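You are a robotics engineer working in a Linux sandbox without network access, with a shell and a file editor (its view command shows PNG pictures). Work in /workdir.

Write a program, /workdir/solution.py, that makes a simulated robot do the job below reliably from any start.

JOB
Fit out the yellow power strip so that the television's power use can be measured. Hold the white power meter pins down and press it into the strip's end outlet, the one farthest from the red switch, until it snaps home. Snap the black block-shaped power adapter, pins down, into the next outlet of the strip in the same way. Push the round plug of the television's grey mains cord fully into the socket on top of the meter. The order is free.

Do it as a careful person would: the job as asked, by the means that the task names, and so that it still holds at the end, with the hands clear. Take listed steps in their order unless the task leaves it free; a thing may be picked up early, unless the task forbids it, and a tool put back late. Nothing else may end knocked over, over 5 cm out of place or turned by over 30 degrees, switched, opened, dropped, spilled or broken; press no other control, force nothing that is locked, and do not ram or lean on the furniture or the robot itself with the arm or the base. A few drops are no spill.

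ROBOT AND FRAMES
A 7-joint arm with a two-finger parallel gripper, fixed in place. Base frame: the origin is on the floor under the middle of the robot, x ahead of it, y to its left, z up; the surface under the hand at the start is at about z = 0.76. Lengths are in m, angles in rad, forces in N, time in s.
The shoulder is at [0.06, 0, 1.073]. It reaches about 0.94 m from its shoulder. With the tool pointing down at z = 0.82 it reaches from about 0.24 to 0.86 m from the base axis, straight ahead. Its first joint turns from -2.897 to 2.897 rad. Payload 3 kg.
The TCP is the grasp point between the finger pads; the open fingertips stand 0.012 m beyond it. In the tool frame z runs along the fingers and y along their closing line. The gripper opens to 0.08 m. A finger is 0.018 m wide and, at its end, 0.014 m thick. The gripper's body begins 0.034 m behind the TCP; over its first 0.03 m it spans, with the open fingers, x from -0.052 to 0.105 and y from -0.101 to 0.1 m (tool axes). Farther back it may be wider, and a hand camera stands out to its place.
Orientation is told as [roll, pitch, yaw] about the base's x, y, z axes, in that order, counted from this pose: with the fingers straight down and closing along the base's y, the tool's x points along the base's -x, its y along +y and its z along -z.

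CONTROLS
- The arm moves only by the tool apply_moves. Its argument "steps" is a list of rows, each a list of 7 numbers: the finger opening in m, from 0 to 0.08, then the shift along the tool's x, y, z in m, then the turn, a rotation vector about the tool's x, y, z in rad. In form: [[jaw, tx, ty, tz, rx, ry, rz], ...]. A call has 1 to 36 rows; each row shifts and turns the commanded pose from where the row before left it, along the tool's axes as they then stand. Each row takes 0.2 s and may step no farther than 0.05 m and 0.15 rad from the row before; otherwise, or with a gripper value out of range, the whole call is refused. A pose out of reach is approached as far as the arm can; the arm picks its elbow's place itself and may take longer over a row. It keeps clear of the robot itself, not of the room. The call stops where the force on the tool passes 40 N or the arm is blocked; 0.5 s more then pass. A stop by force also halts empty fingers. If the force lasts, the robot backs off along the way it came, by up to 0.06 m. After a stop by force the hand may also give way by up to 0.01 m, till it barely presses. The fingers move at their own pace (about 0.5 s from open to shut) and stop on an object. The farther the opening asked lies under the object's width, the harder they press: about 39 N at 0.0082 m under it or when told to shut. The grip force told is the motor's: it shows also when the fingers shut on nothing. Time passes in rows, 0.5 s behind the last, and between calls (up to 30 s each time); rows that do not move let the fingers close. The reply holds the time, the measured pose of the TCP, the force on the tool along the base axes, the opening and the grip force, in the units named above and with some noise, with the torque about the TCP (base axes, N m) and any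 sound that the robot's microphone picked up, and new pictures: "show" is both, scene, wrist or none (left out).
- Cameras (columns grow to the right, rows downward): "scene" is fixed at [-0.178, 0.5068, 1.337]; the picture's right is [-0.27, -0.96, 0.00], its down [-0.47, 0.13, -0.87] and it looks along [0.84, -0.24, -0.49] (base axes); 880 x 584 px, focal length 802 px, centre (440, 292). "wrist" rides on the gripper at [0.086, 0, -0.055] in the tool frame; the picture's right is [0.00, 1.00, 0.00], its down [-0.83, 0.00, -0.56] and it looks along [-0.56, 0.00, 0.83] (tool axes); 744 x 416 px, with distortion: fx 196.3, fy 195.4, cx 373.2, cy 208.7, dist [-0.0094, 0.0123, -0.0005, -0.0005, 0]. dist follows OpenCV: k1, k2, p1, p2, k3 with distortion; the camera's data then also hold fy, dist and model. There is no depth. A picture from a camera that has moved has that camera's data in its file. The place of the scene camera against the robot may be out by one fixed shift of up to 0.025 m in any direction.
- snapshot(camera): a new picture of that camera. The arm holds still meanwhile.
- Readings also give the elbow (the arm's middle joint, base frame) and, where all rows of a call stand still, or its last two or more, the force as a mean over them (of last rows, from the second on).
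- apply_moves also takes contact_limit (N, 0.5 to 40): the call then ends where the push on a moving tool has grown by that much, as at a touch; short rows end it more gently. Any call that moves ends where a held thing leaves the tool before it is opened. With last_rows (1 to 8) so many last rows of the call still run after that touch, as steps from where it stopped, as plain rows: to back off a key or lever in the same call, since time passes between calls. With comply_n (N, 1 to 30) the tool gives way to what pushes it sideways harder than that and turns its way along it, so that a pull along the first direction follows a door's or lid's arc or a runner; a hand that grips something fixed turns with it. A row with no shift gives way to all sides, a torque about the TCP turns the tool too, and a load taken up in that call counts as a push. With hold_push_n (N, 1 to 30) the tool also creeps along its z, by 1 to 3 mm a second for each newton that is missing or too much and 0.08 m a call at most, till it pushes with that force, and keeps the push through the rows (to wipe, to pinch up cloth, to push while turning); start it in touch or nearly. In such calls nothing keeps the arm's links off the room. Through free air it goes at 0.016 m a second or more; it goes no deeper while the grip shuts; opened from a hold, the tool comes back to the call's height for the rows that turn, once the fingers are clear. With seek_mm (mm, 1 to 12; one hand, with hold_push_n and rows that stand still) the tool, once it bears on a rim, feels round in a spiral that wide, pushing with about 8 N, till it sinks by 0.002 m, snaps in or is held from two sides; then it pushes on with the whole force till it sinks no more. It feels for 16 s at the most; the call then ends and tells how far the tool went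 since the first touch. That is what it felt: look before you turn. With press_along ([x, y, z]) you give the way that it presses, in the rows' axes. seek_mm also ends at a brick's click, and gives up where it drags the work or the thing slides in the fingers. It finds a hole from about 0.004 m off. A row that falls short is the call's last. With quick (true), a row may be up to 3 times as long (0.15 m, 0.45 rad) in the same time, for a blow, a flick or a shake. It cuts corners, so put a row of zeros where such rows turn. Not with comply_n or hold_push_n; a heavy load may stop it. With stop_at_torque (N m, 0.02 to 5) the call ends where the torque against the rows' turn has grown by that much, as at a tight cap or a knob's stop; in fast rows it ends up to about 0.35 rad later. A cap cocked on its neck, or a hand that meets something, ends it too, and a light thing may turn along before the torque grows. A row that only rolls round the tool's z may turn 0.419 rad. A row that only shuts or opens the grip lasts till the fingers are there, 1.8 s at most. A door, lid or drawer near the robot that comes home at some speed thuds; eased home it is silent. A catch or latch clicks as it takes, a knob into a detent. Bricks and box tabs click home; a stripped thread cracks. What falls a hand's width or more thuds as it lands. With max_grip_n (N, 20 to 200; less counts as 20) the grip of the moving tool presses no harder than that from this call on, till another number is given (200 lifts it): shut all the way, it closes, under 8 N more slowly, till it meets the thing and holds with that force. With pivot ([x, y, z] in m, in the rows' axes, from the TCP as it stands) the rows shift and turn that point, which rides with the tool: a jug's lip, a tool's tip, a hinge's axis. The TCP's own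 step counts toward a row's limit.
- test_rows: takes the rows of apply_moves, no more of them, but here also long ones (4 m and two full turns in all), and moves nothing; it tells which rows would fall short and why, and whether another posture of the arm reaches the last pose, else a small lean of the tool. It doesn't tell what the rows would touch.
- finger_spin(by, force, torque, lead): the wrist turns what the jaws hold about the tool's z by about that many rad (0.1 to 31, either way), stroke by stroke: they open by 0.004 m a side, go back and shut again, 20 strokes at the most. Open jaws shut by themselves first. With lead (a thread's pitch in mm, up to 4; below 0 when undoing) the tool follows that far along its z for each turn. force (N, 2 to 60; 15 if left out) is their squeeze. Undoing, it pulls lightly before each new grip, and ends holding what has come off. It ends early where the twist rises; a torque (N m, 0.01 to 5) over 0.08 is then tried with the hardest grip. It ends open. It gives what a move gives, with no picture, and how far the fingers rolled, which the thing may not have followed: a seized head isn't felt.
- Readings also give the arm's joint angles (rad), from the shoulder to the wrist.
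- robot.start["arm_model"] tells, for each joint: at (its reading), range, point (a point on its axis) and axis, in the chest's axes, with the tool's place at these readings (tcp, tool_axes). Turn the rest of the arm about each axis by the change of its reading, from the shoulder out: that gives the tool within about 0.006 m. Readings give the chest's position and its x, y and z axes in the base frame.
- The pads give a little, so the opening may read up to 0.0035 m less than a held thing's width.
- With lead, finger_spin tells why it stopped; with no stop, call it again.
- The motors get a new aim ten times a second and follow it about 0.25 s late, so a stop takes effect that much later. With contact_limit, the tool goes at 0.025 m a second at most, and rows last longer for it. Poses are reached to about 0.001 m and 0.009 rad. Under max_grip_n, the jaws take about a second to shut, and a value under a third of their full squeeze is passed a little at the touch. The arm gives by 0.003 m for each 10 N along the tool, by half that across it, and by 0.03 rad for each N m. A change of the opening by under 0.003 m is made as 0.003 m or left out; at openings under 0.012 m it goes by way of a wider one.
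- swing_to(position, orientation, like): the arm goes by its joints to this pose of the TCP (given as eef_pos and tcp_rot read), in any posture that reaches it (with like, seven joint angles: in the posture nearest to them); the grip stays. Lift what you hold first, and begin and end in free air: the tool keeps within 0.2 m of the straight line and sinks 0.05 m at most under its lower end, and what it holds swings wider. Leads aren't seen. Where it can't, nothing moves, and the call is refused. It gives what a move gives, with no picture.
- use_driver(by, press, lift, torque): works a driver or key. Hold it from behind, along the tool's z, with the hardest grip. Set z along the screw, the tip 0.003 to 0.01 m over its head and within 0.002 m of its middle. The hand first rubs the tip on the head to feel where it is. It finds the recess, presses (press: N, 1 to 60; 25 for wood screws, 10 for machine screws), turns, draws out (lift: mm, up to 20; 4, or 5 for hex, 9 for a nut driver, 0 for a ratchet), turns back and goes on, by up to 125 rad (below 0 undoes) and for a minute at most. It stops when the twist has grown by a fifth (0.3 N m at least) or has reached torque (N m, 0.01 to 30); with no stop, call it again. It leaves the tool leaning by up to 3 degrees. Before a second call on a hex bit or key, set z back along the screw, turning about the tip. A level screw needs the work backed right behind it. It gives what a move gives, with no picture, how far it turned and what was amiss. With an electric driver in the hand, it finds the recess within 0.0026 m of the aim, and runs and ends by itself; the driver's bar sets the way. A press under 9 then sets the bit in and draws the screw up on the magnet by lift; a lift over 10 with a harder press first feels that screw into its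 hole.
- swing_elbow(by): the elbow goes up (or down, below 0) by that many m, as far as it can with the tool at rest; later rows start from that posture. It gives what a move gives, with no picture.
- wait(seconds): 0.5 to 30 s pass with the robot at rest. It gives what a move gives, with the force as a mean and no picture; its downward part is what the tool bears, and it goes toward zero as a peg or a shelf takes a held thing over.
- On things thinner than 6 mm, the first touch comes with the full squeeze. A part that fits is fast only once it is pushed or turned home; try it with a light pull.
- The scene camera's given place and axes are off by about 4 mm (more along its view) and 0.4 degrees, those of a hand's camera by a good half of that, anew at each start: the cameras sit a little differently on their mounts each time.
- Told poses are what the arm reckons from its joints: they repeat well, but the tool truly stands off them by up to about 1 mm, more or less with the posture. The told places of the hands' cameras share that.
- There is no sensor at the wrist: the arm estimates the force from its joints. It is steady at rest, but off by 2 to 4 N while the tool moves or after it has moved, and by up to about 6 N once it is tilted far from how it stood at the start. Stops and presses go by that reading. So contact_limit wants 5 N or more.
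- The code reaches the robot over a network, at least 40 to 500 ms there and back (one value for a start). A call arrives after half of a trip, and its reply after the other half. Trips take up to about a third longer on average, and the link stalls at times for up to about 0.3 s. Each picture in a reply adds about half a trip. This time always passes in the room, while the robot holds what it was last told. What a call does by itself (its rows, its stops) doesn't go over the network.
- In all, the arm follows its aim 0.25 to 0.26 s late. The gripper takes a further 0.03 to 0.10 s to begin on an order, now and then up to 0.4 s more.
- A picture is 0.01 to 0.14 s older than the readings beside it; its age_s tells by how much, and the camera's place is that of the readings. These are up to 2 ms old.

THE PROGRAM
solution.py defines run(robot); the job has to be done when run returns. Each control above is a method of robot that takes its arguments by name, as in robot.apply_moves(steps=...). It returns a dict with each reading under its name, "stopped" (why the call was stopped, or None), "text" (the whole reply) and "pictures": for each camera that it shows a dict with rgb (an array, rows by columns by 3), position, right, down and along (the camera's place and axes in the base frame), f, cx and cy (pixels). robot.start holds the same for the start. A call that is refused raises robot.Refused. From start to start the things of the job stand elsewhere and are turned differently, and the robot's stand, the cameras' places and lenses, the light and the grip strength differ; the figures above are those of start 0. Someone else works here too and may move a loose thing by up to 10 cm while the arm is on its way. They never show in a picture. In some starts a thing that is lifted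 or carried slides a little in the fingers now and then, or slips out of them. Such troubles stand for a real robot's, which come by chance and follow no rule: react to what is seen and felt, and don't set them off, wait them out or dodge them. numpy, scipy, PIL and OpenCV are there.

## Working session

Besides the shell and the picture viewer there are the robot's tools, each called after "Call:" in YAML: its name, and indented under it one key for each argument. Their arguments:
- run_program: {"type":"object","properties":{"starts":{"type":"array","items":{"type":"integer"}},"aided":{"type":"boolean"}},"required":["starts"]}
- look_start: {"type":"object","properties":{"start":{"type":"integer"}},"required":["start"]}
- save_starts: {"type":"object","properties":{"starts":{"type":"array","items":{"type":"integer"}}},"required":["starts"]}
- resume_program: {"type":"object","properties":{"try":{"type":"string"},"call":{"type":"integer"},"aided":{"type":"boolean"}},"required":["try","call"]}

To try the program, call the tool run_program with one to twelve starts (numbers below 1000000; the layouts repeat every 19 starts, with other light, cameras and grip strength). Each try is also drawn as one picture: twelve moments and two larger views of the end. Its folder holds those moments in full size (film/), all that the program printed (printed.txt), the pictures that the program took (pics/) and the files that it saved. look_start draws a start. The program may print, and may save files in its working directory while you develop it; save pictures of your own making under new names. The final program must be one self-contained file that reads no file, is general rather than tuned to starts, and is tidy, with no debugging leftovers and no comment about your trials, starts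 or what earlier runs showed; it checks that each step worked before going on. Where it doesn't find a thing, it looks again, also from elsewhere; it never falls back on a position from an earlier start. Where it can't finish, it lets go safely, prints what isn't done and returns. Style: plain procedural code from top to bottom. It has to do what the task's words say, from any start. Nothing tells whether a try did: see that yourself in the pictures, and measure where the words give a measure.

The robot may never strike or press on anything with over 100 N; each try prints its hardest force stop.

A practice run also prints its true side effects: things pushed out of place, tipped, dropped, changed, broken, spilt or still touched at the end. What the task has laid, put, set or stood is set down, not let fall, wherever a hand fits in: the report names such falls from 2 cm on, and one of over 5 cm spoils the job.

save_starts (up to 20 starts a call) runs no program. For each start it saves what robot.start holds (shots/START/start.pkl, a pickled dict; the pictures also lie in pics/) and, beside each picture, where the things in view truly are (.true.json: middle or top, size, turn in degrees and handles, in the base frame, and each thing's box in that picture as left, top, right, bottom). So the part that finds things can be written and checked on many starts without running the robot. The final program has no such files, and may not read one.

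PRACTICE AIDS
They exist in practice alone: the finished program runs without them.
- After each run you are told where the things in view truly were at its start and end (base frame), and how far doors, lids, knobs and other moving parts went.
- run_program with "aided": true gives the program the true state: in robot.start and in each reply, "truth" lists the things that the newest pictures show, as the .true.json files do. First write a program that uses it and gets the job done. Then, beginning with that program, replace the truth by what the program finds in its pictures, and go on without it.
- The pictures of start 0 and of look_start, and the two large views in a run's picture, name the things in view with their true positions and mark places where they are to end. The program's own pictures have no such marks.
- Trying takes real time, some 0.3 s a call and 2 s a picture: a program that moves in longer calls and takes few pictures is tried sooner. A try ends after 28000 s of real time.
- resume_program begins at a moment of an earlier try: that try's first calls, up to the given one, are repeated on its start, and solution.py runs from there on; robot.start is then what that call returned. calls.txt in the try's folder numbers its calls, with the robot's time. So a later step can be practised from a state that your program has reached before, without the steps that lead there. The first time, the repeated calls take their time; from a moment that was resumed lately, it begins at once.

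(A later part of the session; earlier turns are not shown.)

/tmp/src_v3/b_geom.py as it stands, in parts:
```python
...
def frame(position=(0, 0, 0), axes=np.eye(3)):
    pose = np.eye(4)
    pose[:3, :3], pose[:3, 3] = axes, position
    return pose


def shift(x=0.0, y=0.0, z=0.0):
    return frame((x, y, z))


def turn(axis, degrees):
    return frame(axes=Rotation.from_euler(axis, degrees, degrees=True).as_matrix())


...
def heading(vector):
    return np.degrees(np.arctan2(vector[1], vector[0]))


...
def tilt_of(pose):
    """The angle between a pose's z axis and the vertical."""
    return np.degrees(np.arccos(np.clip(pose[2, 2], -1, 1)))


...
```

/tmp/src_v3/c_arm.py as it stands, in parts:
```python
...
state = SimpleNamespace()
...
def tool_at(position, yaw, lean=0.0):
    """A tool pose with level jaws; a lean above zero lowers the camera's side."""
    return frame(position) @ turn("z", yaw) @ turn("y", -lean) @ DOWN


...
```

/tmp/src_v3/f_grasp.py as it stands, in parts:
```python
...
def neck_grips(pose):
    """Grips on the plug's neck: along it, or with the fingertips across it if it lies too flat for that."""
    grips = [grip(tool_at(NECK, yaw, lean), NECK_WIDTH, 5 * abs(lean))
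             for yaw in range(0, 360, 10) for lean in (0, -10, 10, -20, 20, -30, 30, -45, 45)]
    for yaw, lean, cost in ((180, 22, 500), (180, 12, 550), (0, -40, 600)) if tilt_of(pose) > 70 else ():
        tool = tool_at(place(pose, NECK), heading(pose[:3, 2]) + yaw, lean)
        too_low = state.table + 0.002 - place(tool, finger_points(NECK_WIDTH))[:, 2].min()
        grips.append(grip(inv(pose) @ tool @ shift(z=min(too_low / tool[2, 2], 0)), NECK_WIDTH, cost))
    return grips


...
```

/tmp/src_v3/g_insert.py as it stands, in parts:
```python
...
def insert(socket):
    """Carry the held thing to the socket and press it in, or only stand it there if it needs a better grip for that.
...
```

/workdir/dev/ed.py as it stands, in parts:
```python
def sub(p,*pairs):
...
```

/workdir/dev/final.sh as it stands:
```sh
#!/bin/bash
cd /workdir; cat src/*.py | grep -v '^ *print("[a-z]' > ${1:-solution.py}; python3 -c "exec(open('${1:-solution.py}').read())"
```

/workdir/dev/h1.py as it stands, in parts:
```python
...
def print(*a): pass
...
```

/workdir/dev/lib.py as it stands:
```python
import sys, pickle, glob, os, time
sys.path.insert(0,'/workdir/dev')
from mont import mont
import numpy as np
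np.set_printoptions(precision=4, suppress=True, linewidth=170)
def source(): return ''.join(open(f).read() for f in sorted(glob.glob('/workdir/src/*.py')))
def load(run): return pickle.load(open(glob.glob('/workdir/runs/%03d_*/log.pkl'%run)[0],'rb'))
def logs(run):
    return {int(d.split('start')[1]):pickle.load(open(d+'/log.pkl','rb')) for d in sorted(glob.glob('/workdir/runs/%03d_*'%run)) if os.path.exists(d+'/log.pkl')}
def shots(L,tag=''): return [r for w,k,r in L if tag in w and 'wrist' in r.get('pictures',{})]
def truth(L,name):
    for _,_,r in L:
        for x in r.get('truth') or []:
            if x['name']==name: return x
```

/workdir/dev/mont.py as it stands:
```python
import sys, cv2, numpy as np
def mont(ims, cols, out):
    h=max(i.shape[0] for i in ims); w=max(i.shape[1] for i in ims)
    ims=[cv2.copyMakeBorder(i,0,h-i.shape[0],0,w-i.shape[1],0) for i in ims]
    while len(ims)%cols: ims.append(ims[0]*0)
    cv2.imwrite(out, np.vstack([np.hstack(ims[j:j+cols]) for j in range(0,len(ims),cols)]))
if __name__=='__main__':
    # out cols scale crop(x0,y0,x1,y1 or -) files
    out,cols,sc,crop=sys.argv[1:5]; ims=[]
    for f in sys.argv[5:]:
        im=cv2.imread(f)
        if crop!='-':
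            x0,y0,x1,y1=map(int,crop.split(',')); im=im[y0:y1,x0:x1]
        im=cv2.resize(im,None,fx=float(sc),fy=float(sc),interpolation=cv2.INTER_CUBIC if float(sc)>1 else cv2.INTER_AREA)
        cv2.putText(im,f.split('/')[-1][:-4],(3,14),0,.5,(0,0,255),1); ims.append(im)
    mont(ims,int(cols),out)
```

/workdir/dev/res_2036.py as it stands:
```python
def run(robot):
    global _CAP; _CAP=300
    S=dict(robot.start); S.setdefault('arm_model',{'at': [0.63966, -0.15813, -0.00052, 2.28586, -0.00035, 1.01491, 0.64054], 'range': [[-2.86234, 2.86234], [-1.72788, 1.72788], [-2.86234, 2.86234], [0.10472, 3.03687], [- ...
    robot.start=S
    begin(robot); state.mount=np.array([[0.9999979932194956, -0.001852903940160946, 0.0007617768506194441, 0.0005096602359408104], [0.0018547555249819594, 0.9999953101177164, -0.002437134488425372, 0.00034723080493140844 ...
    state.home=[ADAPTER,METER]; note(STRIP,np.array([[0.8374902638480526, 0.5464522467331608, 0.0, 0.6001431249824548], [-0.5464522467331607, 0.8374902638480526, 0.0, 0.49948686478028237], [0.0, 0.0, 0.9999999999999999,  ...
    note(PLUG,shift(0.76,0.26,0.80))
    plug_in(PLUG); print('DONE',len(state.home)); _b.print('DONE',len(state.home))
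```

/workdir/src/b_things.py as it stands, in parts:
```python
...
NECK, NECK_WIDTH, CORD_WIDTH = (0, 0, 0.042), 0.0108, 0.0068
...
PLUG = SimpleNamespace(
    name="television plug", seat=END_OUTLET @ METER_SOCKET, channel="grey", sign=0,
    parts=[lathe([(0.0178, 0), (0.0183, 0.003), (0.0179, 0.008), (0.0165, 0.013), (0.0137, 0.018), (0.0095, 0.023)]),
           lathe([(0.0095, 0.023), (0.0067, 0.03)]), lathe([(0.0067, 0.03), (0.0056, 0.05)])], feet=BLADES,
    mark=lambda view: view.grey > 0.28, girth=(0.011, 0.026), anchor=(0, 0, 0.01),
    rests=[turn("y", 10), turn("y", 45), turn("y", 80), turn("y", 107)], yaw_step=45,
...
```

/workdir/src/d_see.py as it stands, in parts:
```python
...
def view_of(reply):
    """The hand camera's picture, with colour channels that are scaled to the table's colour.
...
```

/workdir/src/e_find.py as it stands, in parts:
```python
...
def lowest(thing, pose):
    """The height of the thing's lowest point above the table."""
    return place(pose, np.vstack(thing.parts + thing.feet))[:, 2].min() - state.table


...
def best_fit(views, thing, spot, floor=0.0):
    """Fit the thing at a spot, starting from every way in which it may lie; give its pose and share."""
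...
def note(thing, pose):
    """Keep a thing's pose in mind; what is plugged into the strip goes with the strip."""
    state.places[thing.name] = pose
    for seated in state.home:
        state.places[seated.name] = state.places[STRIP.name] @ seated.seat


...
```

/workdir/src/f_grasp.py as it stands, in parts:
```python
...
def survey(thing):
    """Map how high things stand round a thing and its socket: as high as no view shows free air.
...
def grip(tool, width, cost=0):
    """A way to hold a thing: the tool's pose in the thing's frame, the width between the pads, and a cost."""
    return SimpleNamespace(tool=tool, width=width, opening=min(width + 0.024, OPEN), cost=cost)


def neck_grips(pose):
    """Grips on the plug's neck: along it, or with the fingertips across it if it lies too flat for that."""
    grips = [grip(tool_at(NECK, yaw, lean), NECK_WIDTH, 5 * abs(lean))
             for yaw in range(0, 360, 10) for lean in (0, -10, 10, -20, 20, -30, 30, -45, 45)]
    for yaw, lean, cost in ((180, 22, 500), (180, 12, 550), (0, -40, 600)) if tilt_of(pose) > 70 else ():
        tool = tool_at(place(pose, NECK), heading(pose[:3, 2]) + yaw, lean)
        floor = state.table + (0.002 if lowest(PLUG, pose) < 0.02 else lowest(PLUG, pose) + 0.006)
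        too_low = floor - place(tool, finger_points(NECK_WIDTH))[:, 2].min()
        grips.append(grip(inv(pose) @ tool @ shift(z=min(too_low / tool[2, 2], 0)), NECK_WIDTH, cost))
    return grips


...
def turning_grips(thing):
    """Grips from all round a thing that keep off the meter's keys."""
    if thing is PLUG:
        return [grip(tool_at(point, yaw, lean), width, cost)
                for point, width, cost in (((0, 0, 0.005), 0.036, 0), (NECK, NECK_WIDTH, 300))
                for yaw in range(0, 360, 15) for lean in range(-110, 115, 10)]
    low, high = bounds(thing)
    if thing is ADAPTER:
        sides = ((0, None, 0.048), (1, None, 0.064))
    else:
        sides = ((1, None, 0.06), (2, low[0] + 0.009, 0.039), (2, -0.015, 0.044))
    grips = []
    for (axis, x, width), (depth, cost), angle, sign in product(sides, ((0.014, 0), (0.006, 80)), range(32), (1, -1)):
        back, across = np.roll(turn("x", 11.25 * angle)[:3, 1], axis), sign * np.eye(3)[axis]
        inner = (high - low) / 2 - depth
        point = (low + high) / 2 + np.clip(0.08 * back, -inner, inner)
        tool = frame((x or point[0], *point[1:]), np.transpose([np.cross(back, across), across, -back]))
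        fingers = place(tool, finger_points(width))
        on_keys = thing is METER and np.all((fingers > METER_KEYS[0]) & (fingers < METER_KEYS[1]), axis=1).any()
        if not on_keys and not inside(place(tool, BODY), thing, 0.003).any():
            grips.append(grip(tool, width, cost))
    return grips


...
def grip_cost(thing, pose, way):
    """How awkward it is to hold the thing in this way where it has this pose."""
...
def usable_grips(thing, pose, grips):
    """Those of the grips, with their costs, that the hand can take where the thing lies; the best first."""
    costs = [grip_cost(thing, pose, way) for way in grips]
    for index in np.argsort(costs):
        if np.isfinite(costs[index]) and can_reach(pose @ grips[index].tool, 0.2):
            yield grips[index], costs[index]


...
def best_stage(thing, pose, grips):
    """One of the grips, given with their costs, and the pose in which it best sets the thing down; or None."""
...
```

View /workdir/v/a.png

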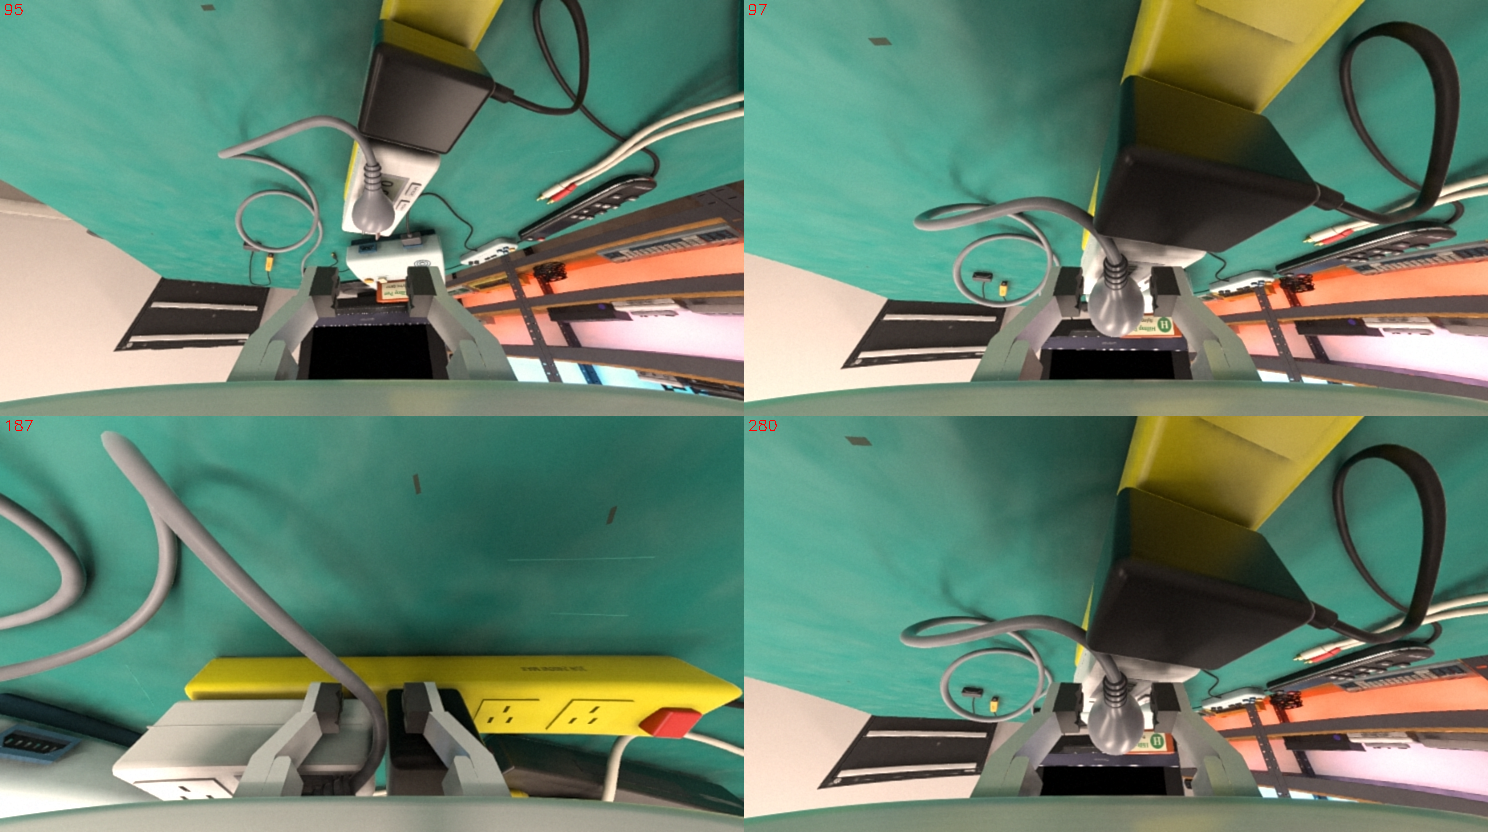

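```bash
cd /workdir && cat > dev/h5.py <<'E'
from lib import *
exec(source())
L=logs(72)[2036]
h=open('/workdir/dev/res_2036.py').read()
class R: pass
robot=R(); robot.start=dict(L[0][2])
exec(h.split('    plug_in')[0]); run(robot)
state.headroom=.25
for lo,hi in ((1,50),(112,152)):
    state.views.clear()
    idx=[i for i,(w,k,r) in enumerate(L) if lo<=i<=hi and w.startswith('look') and 'wrist' in r.get('pictures',{})]
    print([(i,L[i][0][5:15]) for i in idx])
    for i in idx: state.views.append(view_of(L[i][2]))
    state.reply=L[idx[-1]][2]
    rv=[view_of(L[i][2]) for i in idx if 'look_round' in L[i][0]][-3:]
    pose,s=best_fit(rv,PLUG,np.array([0.557,0.52,0.857]),0.079); print(s,tilt_of(pose),lowest(PLUG,pose))
    note(PLUG,pose); survey(PLUG)
    pose = frame(pose[:3, 3]) @ turn("z", heading(pose[:3, 2])) @ turn("y", tilt_of(pose))
    G=turning_grips(PLUG); c=np.array([grip_cost(PLUG,pose,w) for w in G]); print('finite',np.isfinite(c).sum())
    U=list(islice(usable_grips(PLUG,pose,G),50)); print(len(U),[(w.width,int(k)) for w,k in U[:10]])
    print(best_stage(PLUG,pose,U) is not None)
E
cd dev; python3 h5.py
```

```text
[(3, 'inspect_st'), (7, 'inspect_st'), (11, 'inspect_st'), (15, 'inspect_st'), (19, 'inspect_st'), (23, 'look_round'), (27, 'look_round'), (31, 'look_round'), (35, 'look_round'), (39, 'look_round'), (43, 'look_round'), (46, 'look_wide<'), (48, 'look_wide<'), (50, 'look_wide<')]
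0.6504065040650406 106.97548561363183 0.07601004899755592
finite 7
7 [(0.036, 0), (0.036, 0), (0.036, 1), (0.036, 73), (0.036, 89), (0.036, 101), (0.036, 173)]
turn over 1294 107 -> 105 [0.421 0.483 0.761] lean 5
True
[(117, 'inspect_st'), (121, 'inspect_st'), (125, 'inspect_st'), (129, 'inspect_st'), (133, 'inspect_st'), (137, 'look_round'), (141, 'look_round'), (145, 'look_round'), (148, 'look_wide<'), (150, 'look_wide<'), (152, 'look_wide<')]
0.6363636363636364 94.99313077422015 0.07548702049156508
finite 0
0 []
False
```

```bash
cd /workdir && python3 - <<'E'
import sys; sys.path.insert(0,'dev')
from ed import sub
sub('f_grasp.py',("""    for yaw, lean, cost in ((180, 22, 500), (180, 12, 550), (0, -40, 600)) if tilt_of(pose) > 70 else ():
""","""    flat = tilt_of(pose) > 70 and lowest(PLUG, pose) < 0.02
    for yaw, lean, cost in ((180, 22, 500), (180, 12, 550), (0, -40, 600)) if flat else ():
"""),
("""        floor = state.table + (0.002 if lowest(PLUG, pose) < 0.02 else lowest(PLUG, pose) + 0.006)
        too_low = floor - place""","""        too_low = state.table + 0.002 - place"""),
("if it lies too flat for that.","if it lies flat on the table."),
("""        return [grip(tool_at(point, yaw, lean), width, cost)
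                for point, width, cost in (((0, 0, 0.005), 0.036, 0), (NECK, NECK_WIDTH, 300))
                for yaw in""","""        holds = ((0, 0, 0.005), 0, 0.036, 0), ((0, 0, 0.005), 0.005, 0.036, 200), (NECK, 0, NECK_WIDTH, 300)
        return [grip(tool_at(point, yaw, lean) @ shift(z=-back), width, cost) for point, back, width, cost in holds
                for yaw in"""))
E
cd dev; python3 h5.py | grep -v inspect; cd ..; sed -i 's/_CAP=300/_CAP=330/' dev/res_2036.py; dev/build.sh dev/res_2036.py
```

```text
0.6504065040650406 106.97548561363183 0.07601004899755592
finite 27
27 [(0.036, 0), (0.036, 0), (0.036, 1), (0.036, 73), (0.036, 89), (0.036, 101), (0.036, 173), (0.036, 200), (0.036, 200), (0.036, 201)]
turn over 1160 107 -> 70 [0.421 0.483 0.761] lean 10
True
0.6363636363636364 94.99313077422015 0.07548702049156508
finite 12
12 [(0.036, 200), (0.036, 200), (0.036, 200), (0.036, 200), (0.036, 205), (0.036, 205), (0.036, 215), (0.036, 230), (0.036, 250), (0.036, 305)]
turn over 1095 95 -> 45 [0.412 0.488 0.761] lean 5
True
```

Call:
resume_program:
  try: "065_start2036"
  call: 254
  aided: true

```text
start 2036: the program ran to its end; ended at 1010 s after 330 calls; force stops 0; side effects: tv plug is still touched; tv cord is still touched; picture: runs/073_start2036/film.png
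truly, at the start (base frame, m): second board outlet middle [0.493, 0.57, 0.794], turned -33.0 degrees; right board outlet middle [0.6, 0.5, 0.794], turned -33.0 degrees; television plug middle [0.774, 0.25, 0.793], turned 108.0 degrees; meter outlet middle [0.427, 0.337, 0.82], turned -52.0 degrees; meter reset key middle [0.416, 0.382, 0.81], slid to -0.0 (shut 0.0, open 0.001); power meter middle [0.409, 0.359, 0.782], turned -52.0 degrees; meter mode key middle [0.402, 0.4, 0.804], slid to -0.0 (shut 0.0, open 0.001); power adapter middle [0.379, 0.506, 0.791], turned -45.0 degrees; power board middle [0.478, 0.579, 0.777], turned -33.0 degrees; light pen plug middle [0.732, 0.168, 0.767], turned 45.0 degrees
truly, at the end (base frame, m): television plug middle [0.601, 0.493, 0.884], turned -55.0 degrees; meter outlet middle [0.603, 0.498, 0.838], turned -33.0 degrees; meter reset key middle [0.578, 0.538, 0.84], slid to -0.0 (shut 0.0, open 0.001); meter mode key middle [0.557, 0.551, 0.84], slid to -0.0 (shut 0.0, open 0.001); power meter middle [0.572, 0.518, 0.809], turned -33.0 degrees; power adapter middle [0.491, 0.567, 0.811], turned -33.0 degrees; gamepad plug middle [0.756, 0.521, 0.791], turned -91.0 degrees; power board middle [0.479, 0.579, 0.777], turned -33.0 degrees; gamepad cord middle [0.772, 0.595, 0.767]; console power switch middle [0.862, 0.435, 0.832], slid to 0.012 (shut 0.0, open 0.012); console reset button middle [0.862, 0.403, 0.831], slid to -0.0 (shut 0.0, open 0.003); phono plug middle [0.718, 0.736, 0.765], turned -36.0 degrees; adapter cord middle [0.783, 0.7, 0.771]; game cartridge middle [0.901, 0.474, 0.828], turned -91.0 degrees; sixteen-bit game console middle [0.891, 0.474, 0.794], turned -91.0 degrees; power board switch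 middle [0.348, 0.664, 0.796], turned to 12.0 degrees (shut -12.0, open 12.0)
truly, parts that move: meter reset key slides from 0 (shut) to 1 (open) mm: -0 at the start, -0 to -0 on the way, -0 at the end; meter mode key slides from 0 (shut) to 1 (open) mm: -0 at the start, -0 to -0 on the way, -0 at the end; console reset button slides from 0 (shut) to 3 (open) mm: -0 at the start, -0 to -0 on the way, -0 at the end; console power switch slides from 0 (shut) to 12 (open) mm: 12 at the start, 12 to 12 on the way, 12 at the end; television remote source key slides from 0 (shut) to 1 (open) mm: -0 at the start, -0 to -0 on the way, -0 at the end; power board switch turns from -12 (shut) to 12 (open) degrees: 12 at the start, 12 to 12 on the way, 12 at the end; universal remote mute key slides from 0 (shut) to 1 (open) mm: -0 at the start, -0 to -0 on the way, -0 at the end; television remote power key slides from 0 (shut) to 1 (open) mm: -0 at the start, -0 to -0 on the way, -0 at the end
CRASH steps=rows, **options)
                  ~~~~~~~~~~~~~~~~~~~~~~~^^^^^^^^^^^^^^^^^^^^^^^
  File "solution.py", line 1719, in call
    if len(s.log)>globals().get("_CAP",1100): raise SystemError('dev cap')
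                                              ^^^^^^^^^^^^^^^^^^^^^^^^^^^^
SystemError: dev cap
```

```bash
cd /workdir; awk '/^[0-9]/{c=$1} /##/{print c, $0}' runs/073_start2036/moves.txt | grep -v 'rise\|depth\|transport' | cut -c1-130 | head -120
```

```text
31    ## in socket television plug 0.12
31    ## inspect television plug 0.12 [0.762 0.265 0.806] 13 0.018
43    ## in socket television plug 0.28
43    ## inspect television plug 0.68 [0.553 0.516 0.854] 108 0.075
50    ## turn over 1165 108 -> 70 [0.427 0.483 0.761] lean 10
50    ## take television plug yaw 162.0 lean 48 theta 60 crowd 0
53    ## unmoved 0.65 [  1.  -1.   0. -31. -37. -12.]
55    ## unmoved 0.64 [ 1. -1.  1.  6.  7.  1.]
58    ## held 0.69 [-0.1  0.3  0.2  0.3  1.  -2.8]
58    ##   truth plug: dyaw 79 tilt 102/101 d [-0. -0. -1.]
60    ## held 0.8 [-0.1  0.   0.5 -0.1 -1.3  0.7]
60    ##   truth plug: dyaw 64 tilt 96/97 d [ 1. -1. -0.]
62    ## held 0.76 [ 0.2  0.3  0.  -0.6  0.1 -0.2]
62    ##   truth plug: dyaw -80 tilt 72/72 d [ 0. -1.  0.]
64    ## held 0.8 [ 0.2 -0.   0.1  0.1 -0.4  0.2]
64    ##   truth plug: dyaw -81 tilt 70/70 d [-1. -1.  0.]
115    ## in socket television plug 0.92
115    ## inspect television plug 0.92 [0.429 0.498 0.778] 105 0.0
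133    ## twist 2 0.79 10.81 3.11 yaw -58
133    ##   truth plug: dyaw 1 tilt 105/105 d [0. 0. 0.]
133    ## take television plug yaw 33.0 lean 22 theta 83 crowd 1
137    ## unmoved 0.86 [ 0.  1.  0. 22.  2. -7.]
139    ## unmoved 0.7 [  0.   0.   0. -27. -21.  -1.]
140    ## stand 265.4386220135765 [0.367 0.498 0.761] (array([-1.175 , -0.5984, -0.    ]), np.float64(116.98696004083037)) 7.00000
142    ## held 0.82 [-0.  -0.  -0.   0.2  0.5  0.3]
142    ##   truth plug: dyaw 1 tilt 83/83 d [ 1. -0.  0.]
144    ## held 0.84 [ 0.   0.  -0.  -0.4  1.7 -1. ]
144    ##   truth plug: dyaw -2 tilt 47/48 d [0. 1. 0.]
146    ## held 0.73 [-0.   0.   0.   0.  -1.   0.1]
146    ##   truth plug: dyaw -2 tilt 8/9 d [ 1.  0. -1.]
148    ## held 0.7 [-0.   0.  -0.  -0.2  0.2  0.2]
148    ##   truth plug: dyaw -3 tilt 6/7 d [ 0.  1. -0.]
156    ## stood [3.9, -6.0, 16.8] 64 1
160    ## stood [5.6, -4.3, 17.3] 52 5
164    ## stood [4.7, -3.8, 17.7] 39 6
168    ## stood [4.5, -5.8, 18.7] 26 1
172    ## stood [3.8, -5.6, 20.3] 13 0
174    ## stood [3.3, -5.6, 15.7] 0 2
177    ## held 0.86 [ 0.   0.1 12.5 -0.9 20.3 -0.1]
177    ##   truth plug: dyaw 12 tilt 13/20 d [ 2. -4.  5.]
177    ## stand 53.86850649294469 [0.367 0.498 0.761] (array([-0.3281,  0.123 ,  0.    ]), np.float64(72.36963811732646)) 0.0
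179    ## held 0.84 [ 0.  -0.1 -0.1  1.3 -0.3  0.3]
179    ##   truth plug: dyaw 12 tilt 3/6 d [ 0. -3.  5.]
181    ## held 0.79 [ 0.   0.  -0.1 -0.2  0.5 -0.4]
181    ##   truth plug: dyaw 11 tilt 6/1 d [-1. -3.  5.]
189    ## stood [-0.5, -7.2, 18.4] 10 1
192    ## held 0.84 [-0.1 -0.1 -0.1  0.3 10.  -0.5]
192    ##   truth plug: dyaw 12 tilt 2/10 d [-0. -3.  5.]
192    ## stand 36.32593590190674 [0.367 0.498 0.761] (array([-0.342 ,  0.0971,  0.    ]), np.float64(73.14514096314119)) 0.0
194    ## held 0.83 [ 0.   0.  -0.   1.  -0.3 -0.1]
194    ##   truth plug: dyaw 12 tilt 8/1 d [-1. -3.  5.]
202    ## stood [2.1, -6.3, 16.1] 10 3
205    ## held 0.84 [ 0.   0.1 -0.  -0.5 10.9 -0.4]
205    ##   truth plug: dyaw 13 tilt 2/11 d [-1. -4.  4.]
205    ## stand 37.600358200631575 [0.367 0.498 0.761] (array([-0.3507,  0.0975,  0.    ]), np.float64(73.48838761789676)) 0.0
207    ## held 0.82 [ 0.  -0.  -0.1  0.6 -0.1 -0.2]
207    ##   truth plug: dyaw 13 tilt 9/1 d [-0. -3.  5.]
215    ## stood [0.0, -4.4, 15.7] 11 4
218    ## held 0.82 [ 0.1  0.1  0.   0.1 10.4  0. ]
218    ##   truth plug: dyaw 14 tilt 2/10 d [-0. -4.  4.]
218    ## Starting afresh: the plug cannot be straightened in the fingers.
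221    ## held 0.82 [ 0.  -0.  -0.1  0.1  0.3 -0.1]
221    ##   truth plug: dyaw 14 tilt 10/0 d [-1. -4.  5.]
273    ## in socket television plug 0.15
273    ## inspect television plug 0.91 [0.47  0.489 0.782] 70 0.001
285    ## in socket television plug 0.9
285    ## inspect television plug 0.9 [0.47  0.489 0.781] 70 0.001
303    ## twist 2 0.83 12.18 2.93 yaw -75
303    ##   truth plug: dyaw -1 tilt 69/69 d [0. 0. 0.]
303    ## take television plug yaw -160.0 lean 59 theta 10 crowd 8
307    ## unmoved 0.91 [ 0.  0.  1.  4. -4. -5.]
309    ## unmoved 0.83 [  0.  -1.  -1.  48.  -2. -12.]
312    ## held 0.86 [ 0.   0.1 -8.8 -1.3 21.9 -0.3]
312    ##   truth plug: dyaw 20 tilt 21/16 d [ 1.  0. -0.]
314    ## held 0.88 [-0.   0.   0.1 -0.2 -0.8 -0.6]
314    ##   truth plug: dyaw 20 tilt 11/6 d [ 1.  1. -0.]
316    ## held 0.88 [-0.  -0.   0.1  0.5  0.3 -0.3]
316    ##   truth plug: dyaw 20 tilt 8/3 d [1. 0. 0.]
318    ## held 0.58 [-0.  -0.   0.1 -0.3 -0.4 -0.5]
318    ##   truth plug: dyaw 20 tilt 7/1 d [ 1.  1. -0.]
319    ## socket 0 [-0.2  0.   0.   0.   0.  -0.4]
320    ## held 0.71 [-0.  -0.   0.   0.5  0.2 -0.2]
320    ##   truth plug: dyaw 20 tilt 6/0 d [ 1.  1. -0.]
325    ## touch 17.4
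326    ## seek [-0.   0.4 15.4 -0.1  0.6  0.3] 
330    ## Traceback (most recent call last):
```

```bash
cd /workdir && dev/final.sh && cp solution.py /tmp/final_v4.py && rm -rf /tmp/src_v4 && cp -r src /tmp/src_v4 && wc -l solution.py && awk 'length>120{print FILENAME": "FNR}' solution.py; grep -n 'print(\|_truth\|open(' solution.py; python3 -m pyflakes solution.py 2>&1 | head; python3 - <<'E'
import ast,re,collections
s=open('/workdir/solution.py').read(); t=ast.parse(s)
names=collections.Counter(re.findall(r'[A-Za-z_]\w*',s))
for n in t.body:
    ids=[n.name] if isinstance(n,(ast.FunctionDef,ast.ClassDef)) else [x.id for x in ast.walk(n) if isinstance(x,ast.Name) and isinstance(x.ctx,ast.Store)] if isinstance(n,ast.Assign) else [a.asname or a.name for a in n.names] if isinstance(n,(ast.Import,ast.ImportFrom)) else []
    for i in ids:
        if names[i]<2: print('unused',i)
for f in t.body:
    if isinstance(f,ast.FunctionDef):
        st={x.id for x in ast.walk(f) if isinstance(x,ast.Name) and isinstance(x.ctx,ast.Store)}|{a.arg for a in f.args.args}; ld={x.id for x in ast.walk(f) if isinstance(x,ast.Name) and isinstance(x.ctx,ast.Load)}
        if st-ld-{'_'}: print(f.name,st-ld)
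E
```

```text
1677 solution.py
1571:            print(f"While putting it back: {trouble}.")
1661:            print(f"Starting afresh: {trouble}.")
1677:        print(f"The {thing.name} is {'' if thing in state.home else 'NOT '}plugged in.")
python3.13: No module named pyflakes
```

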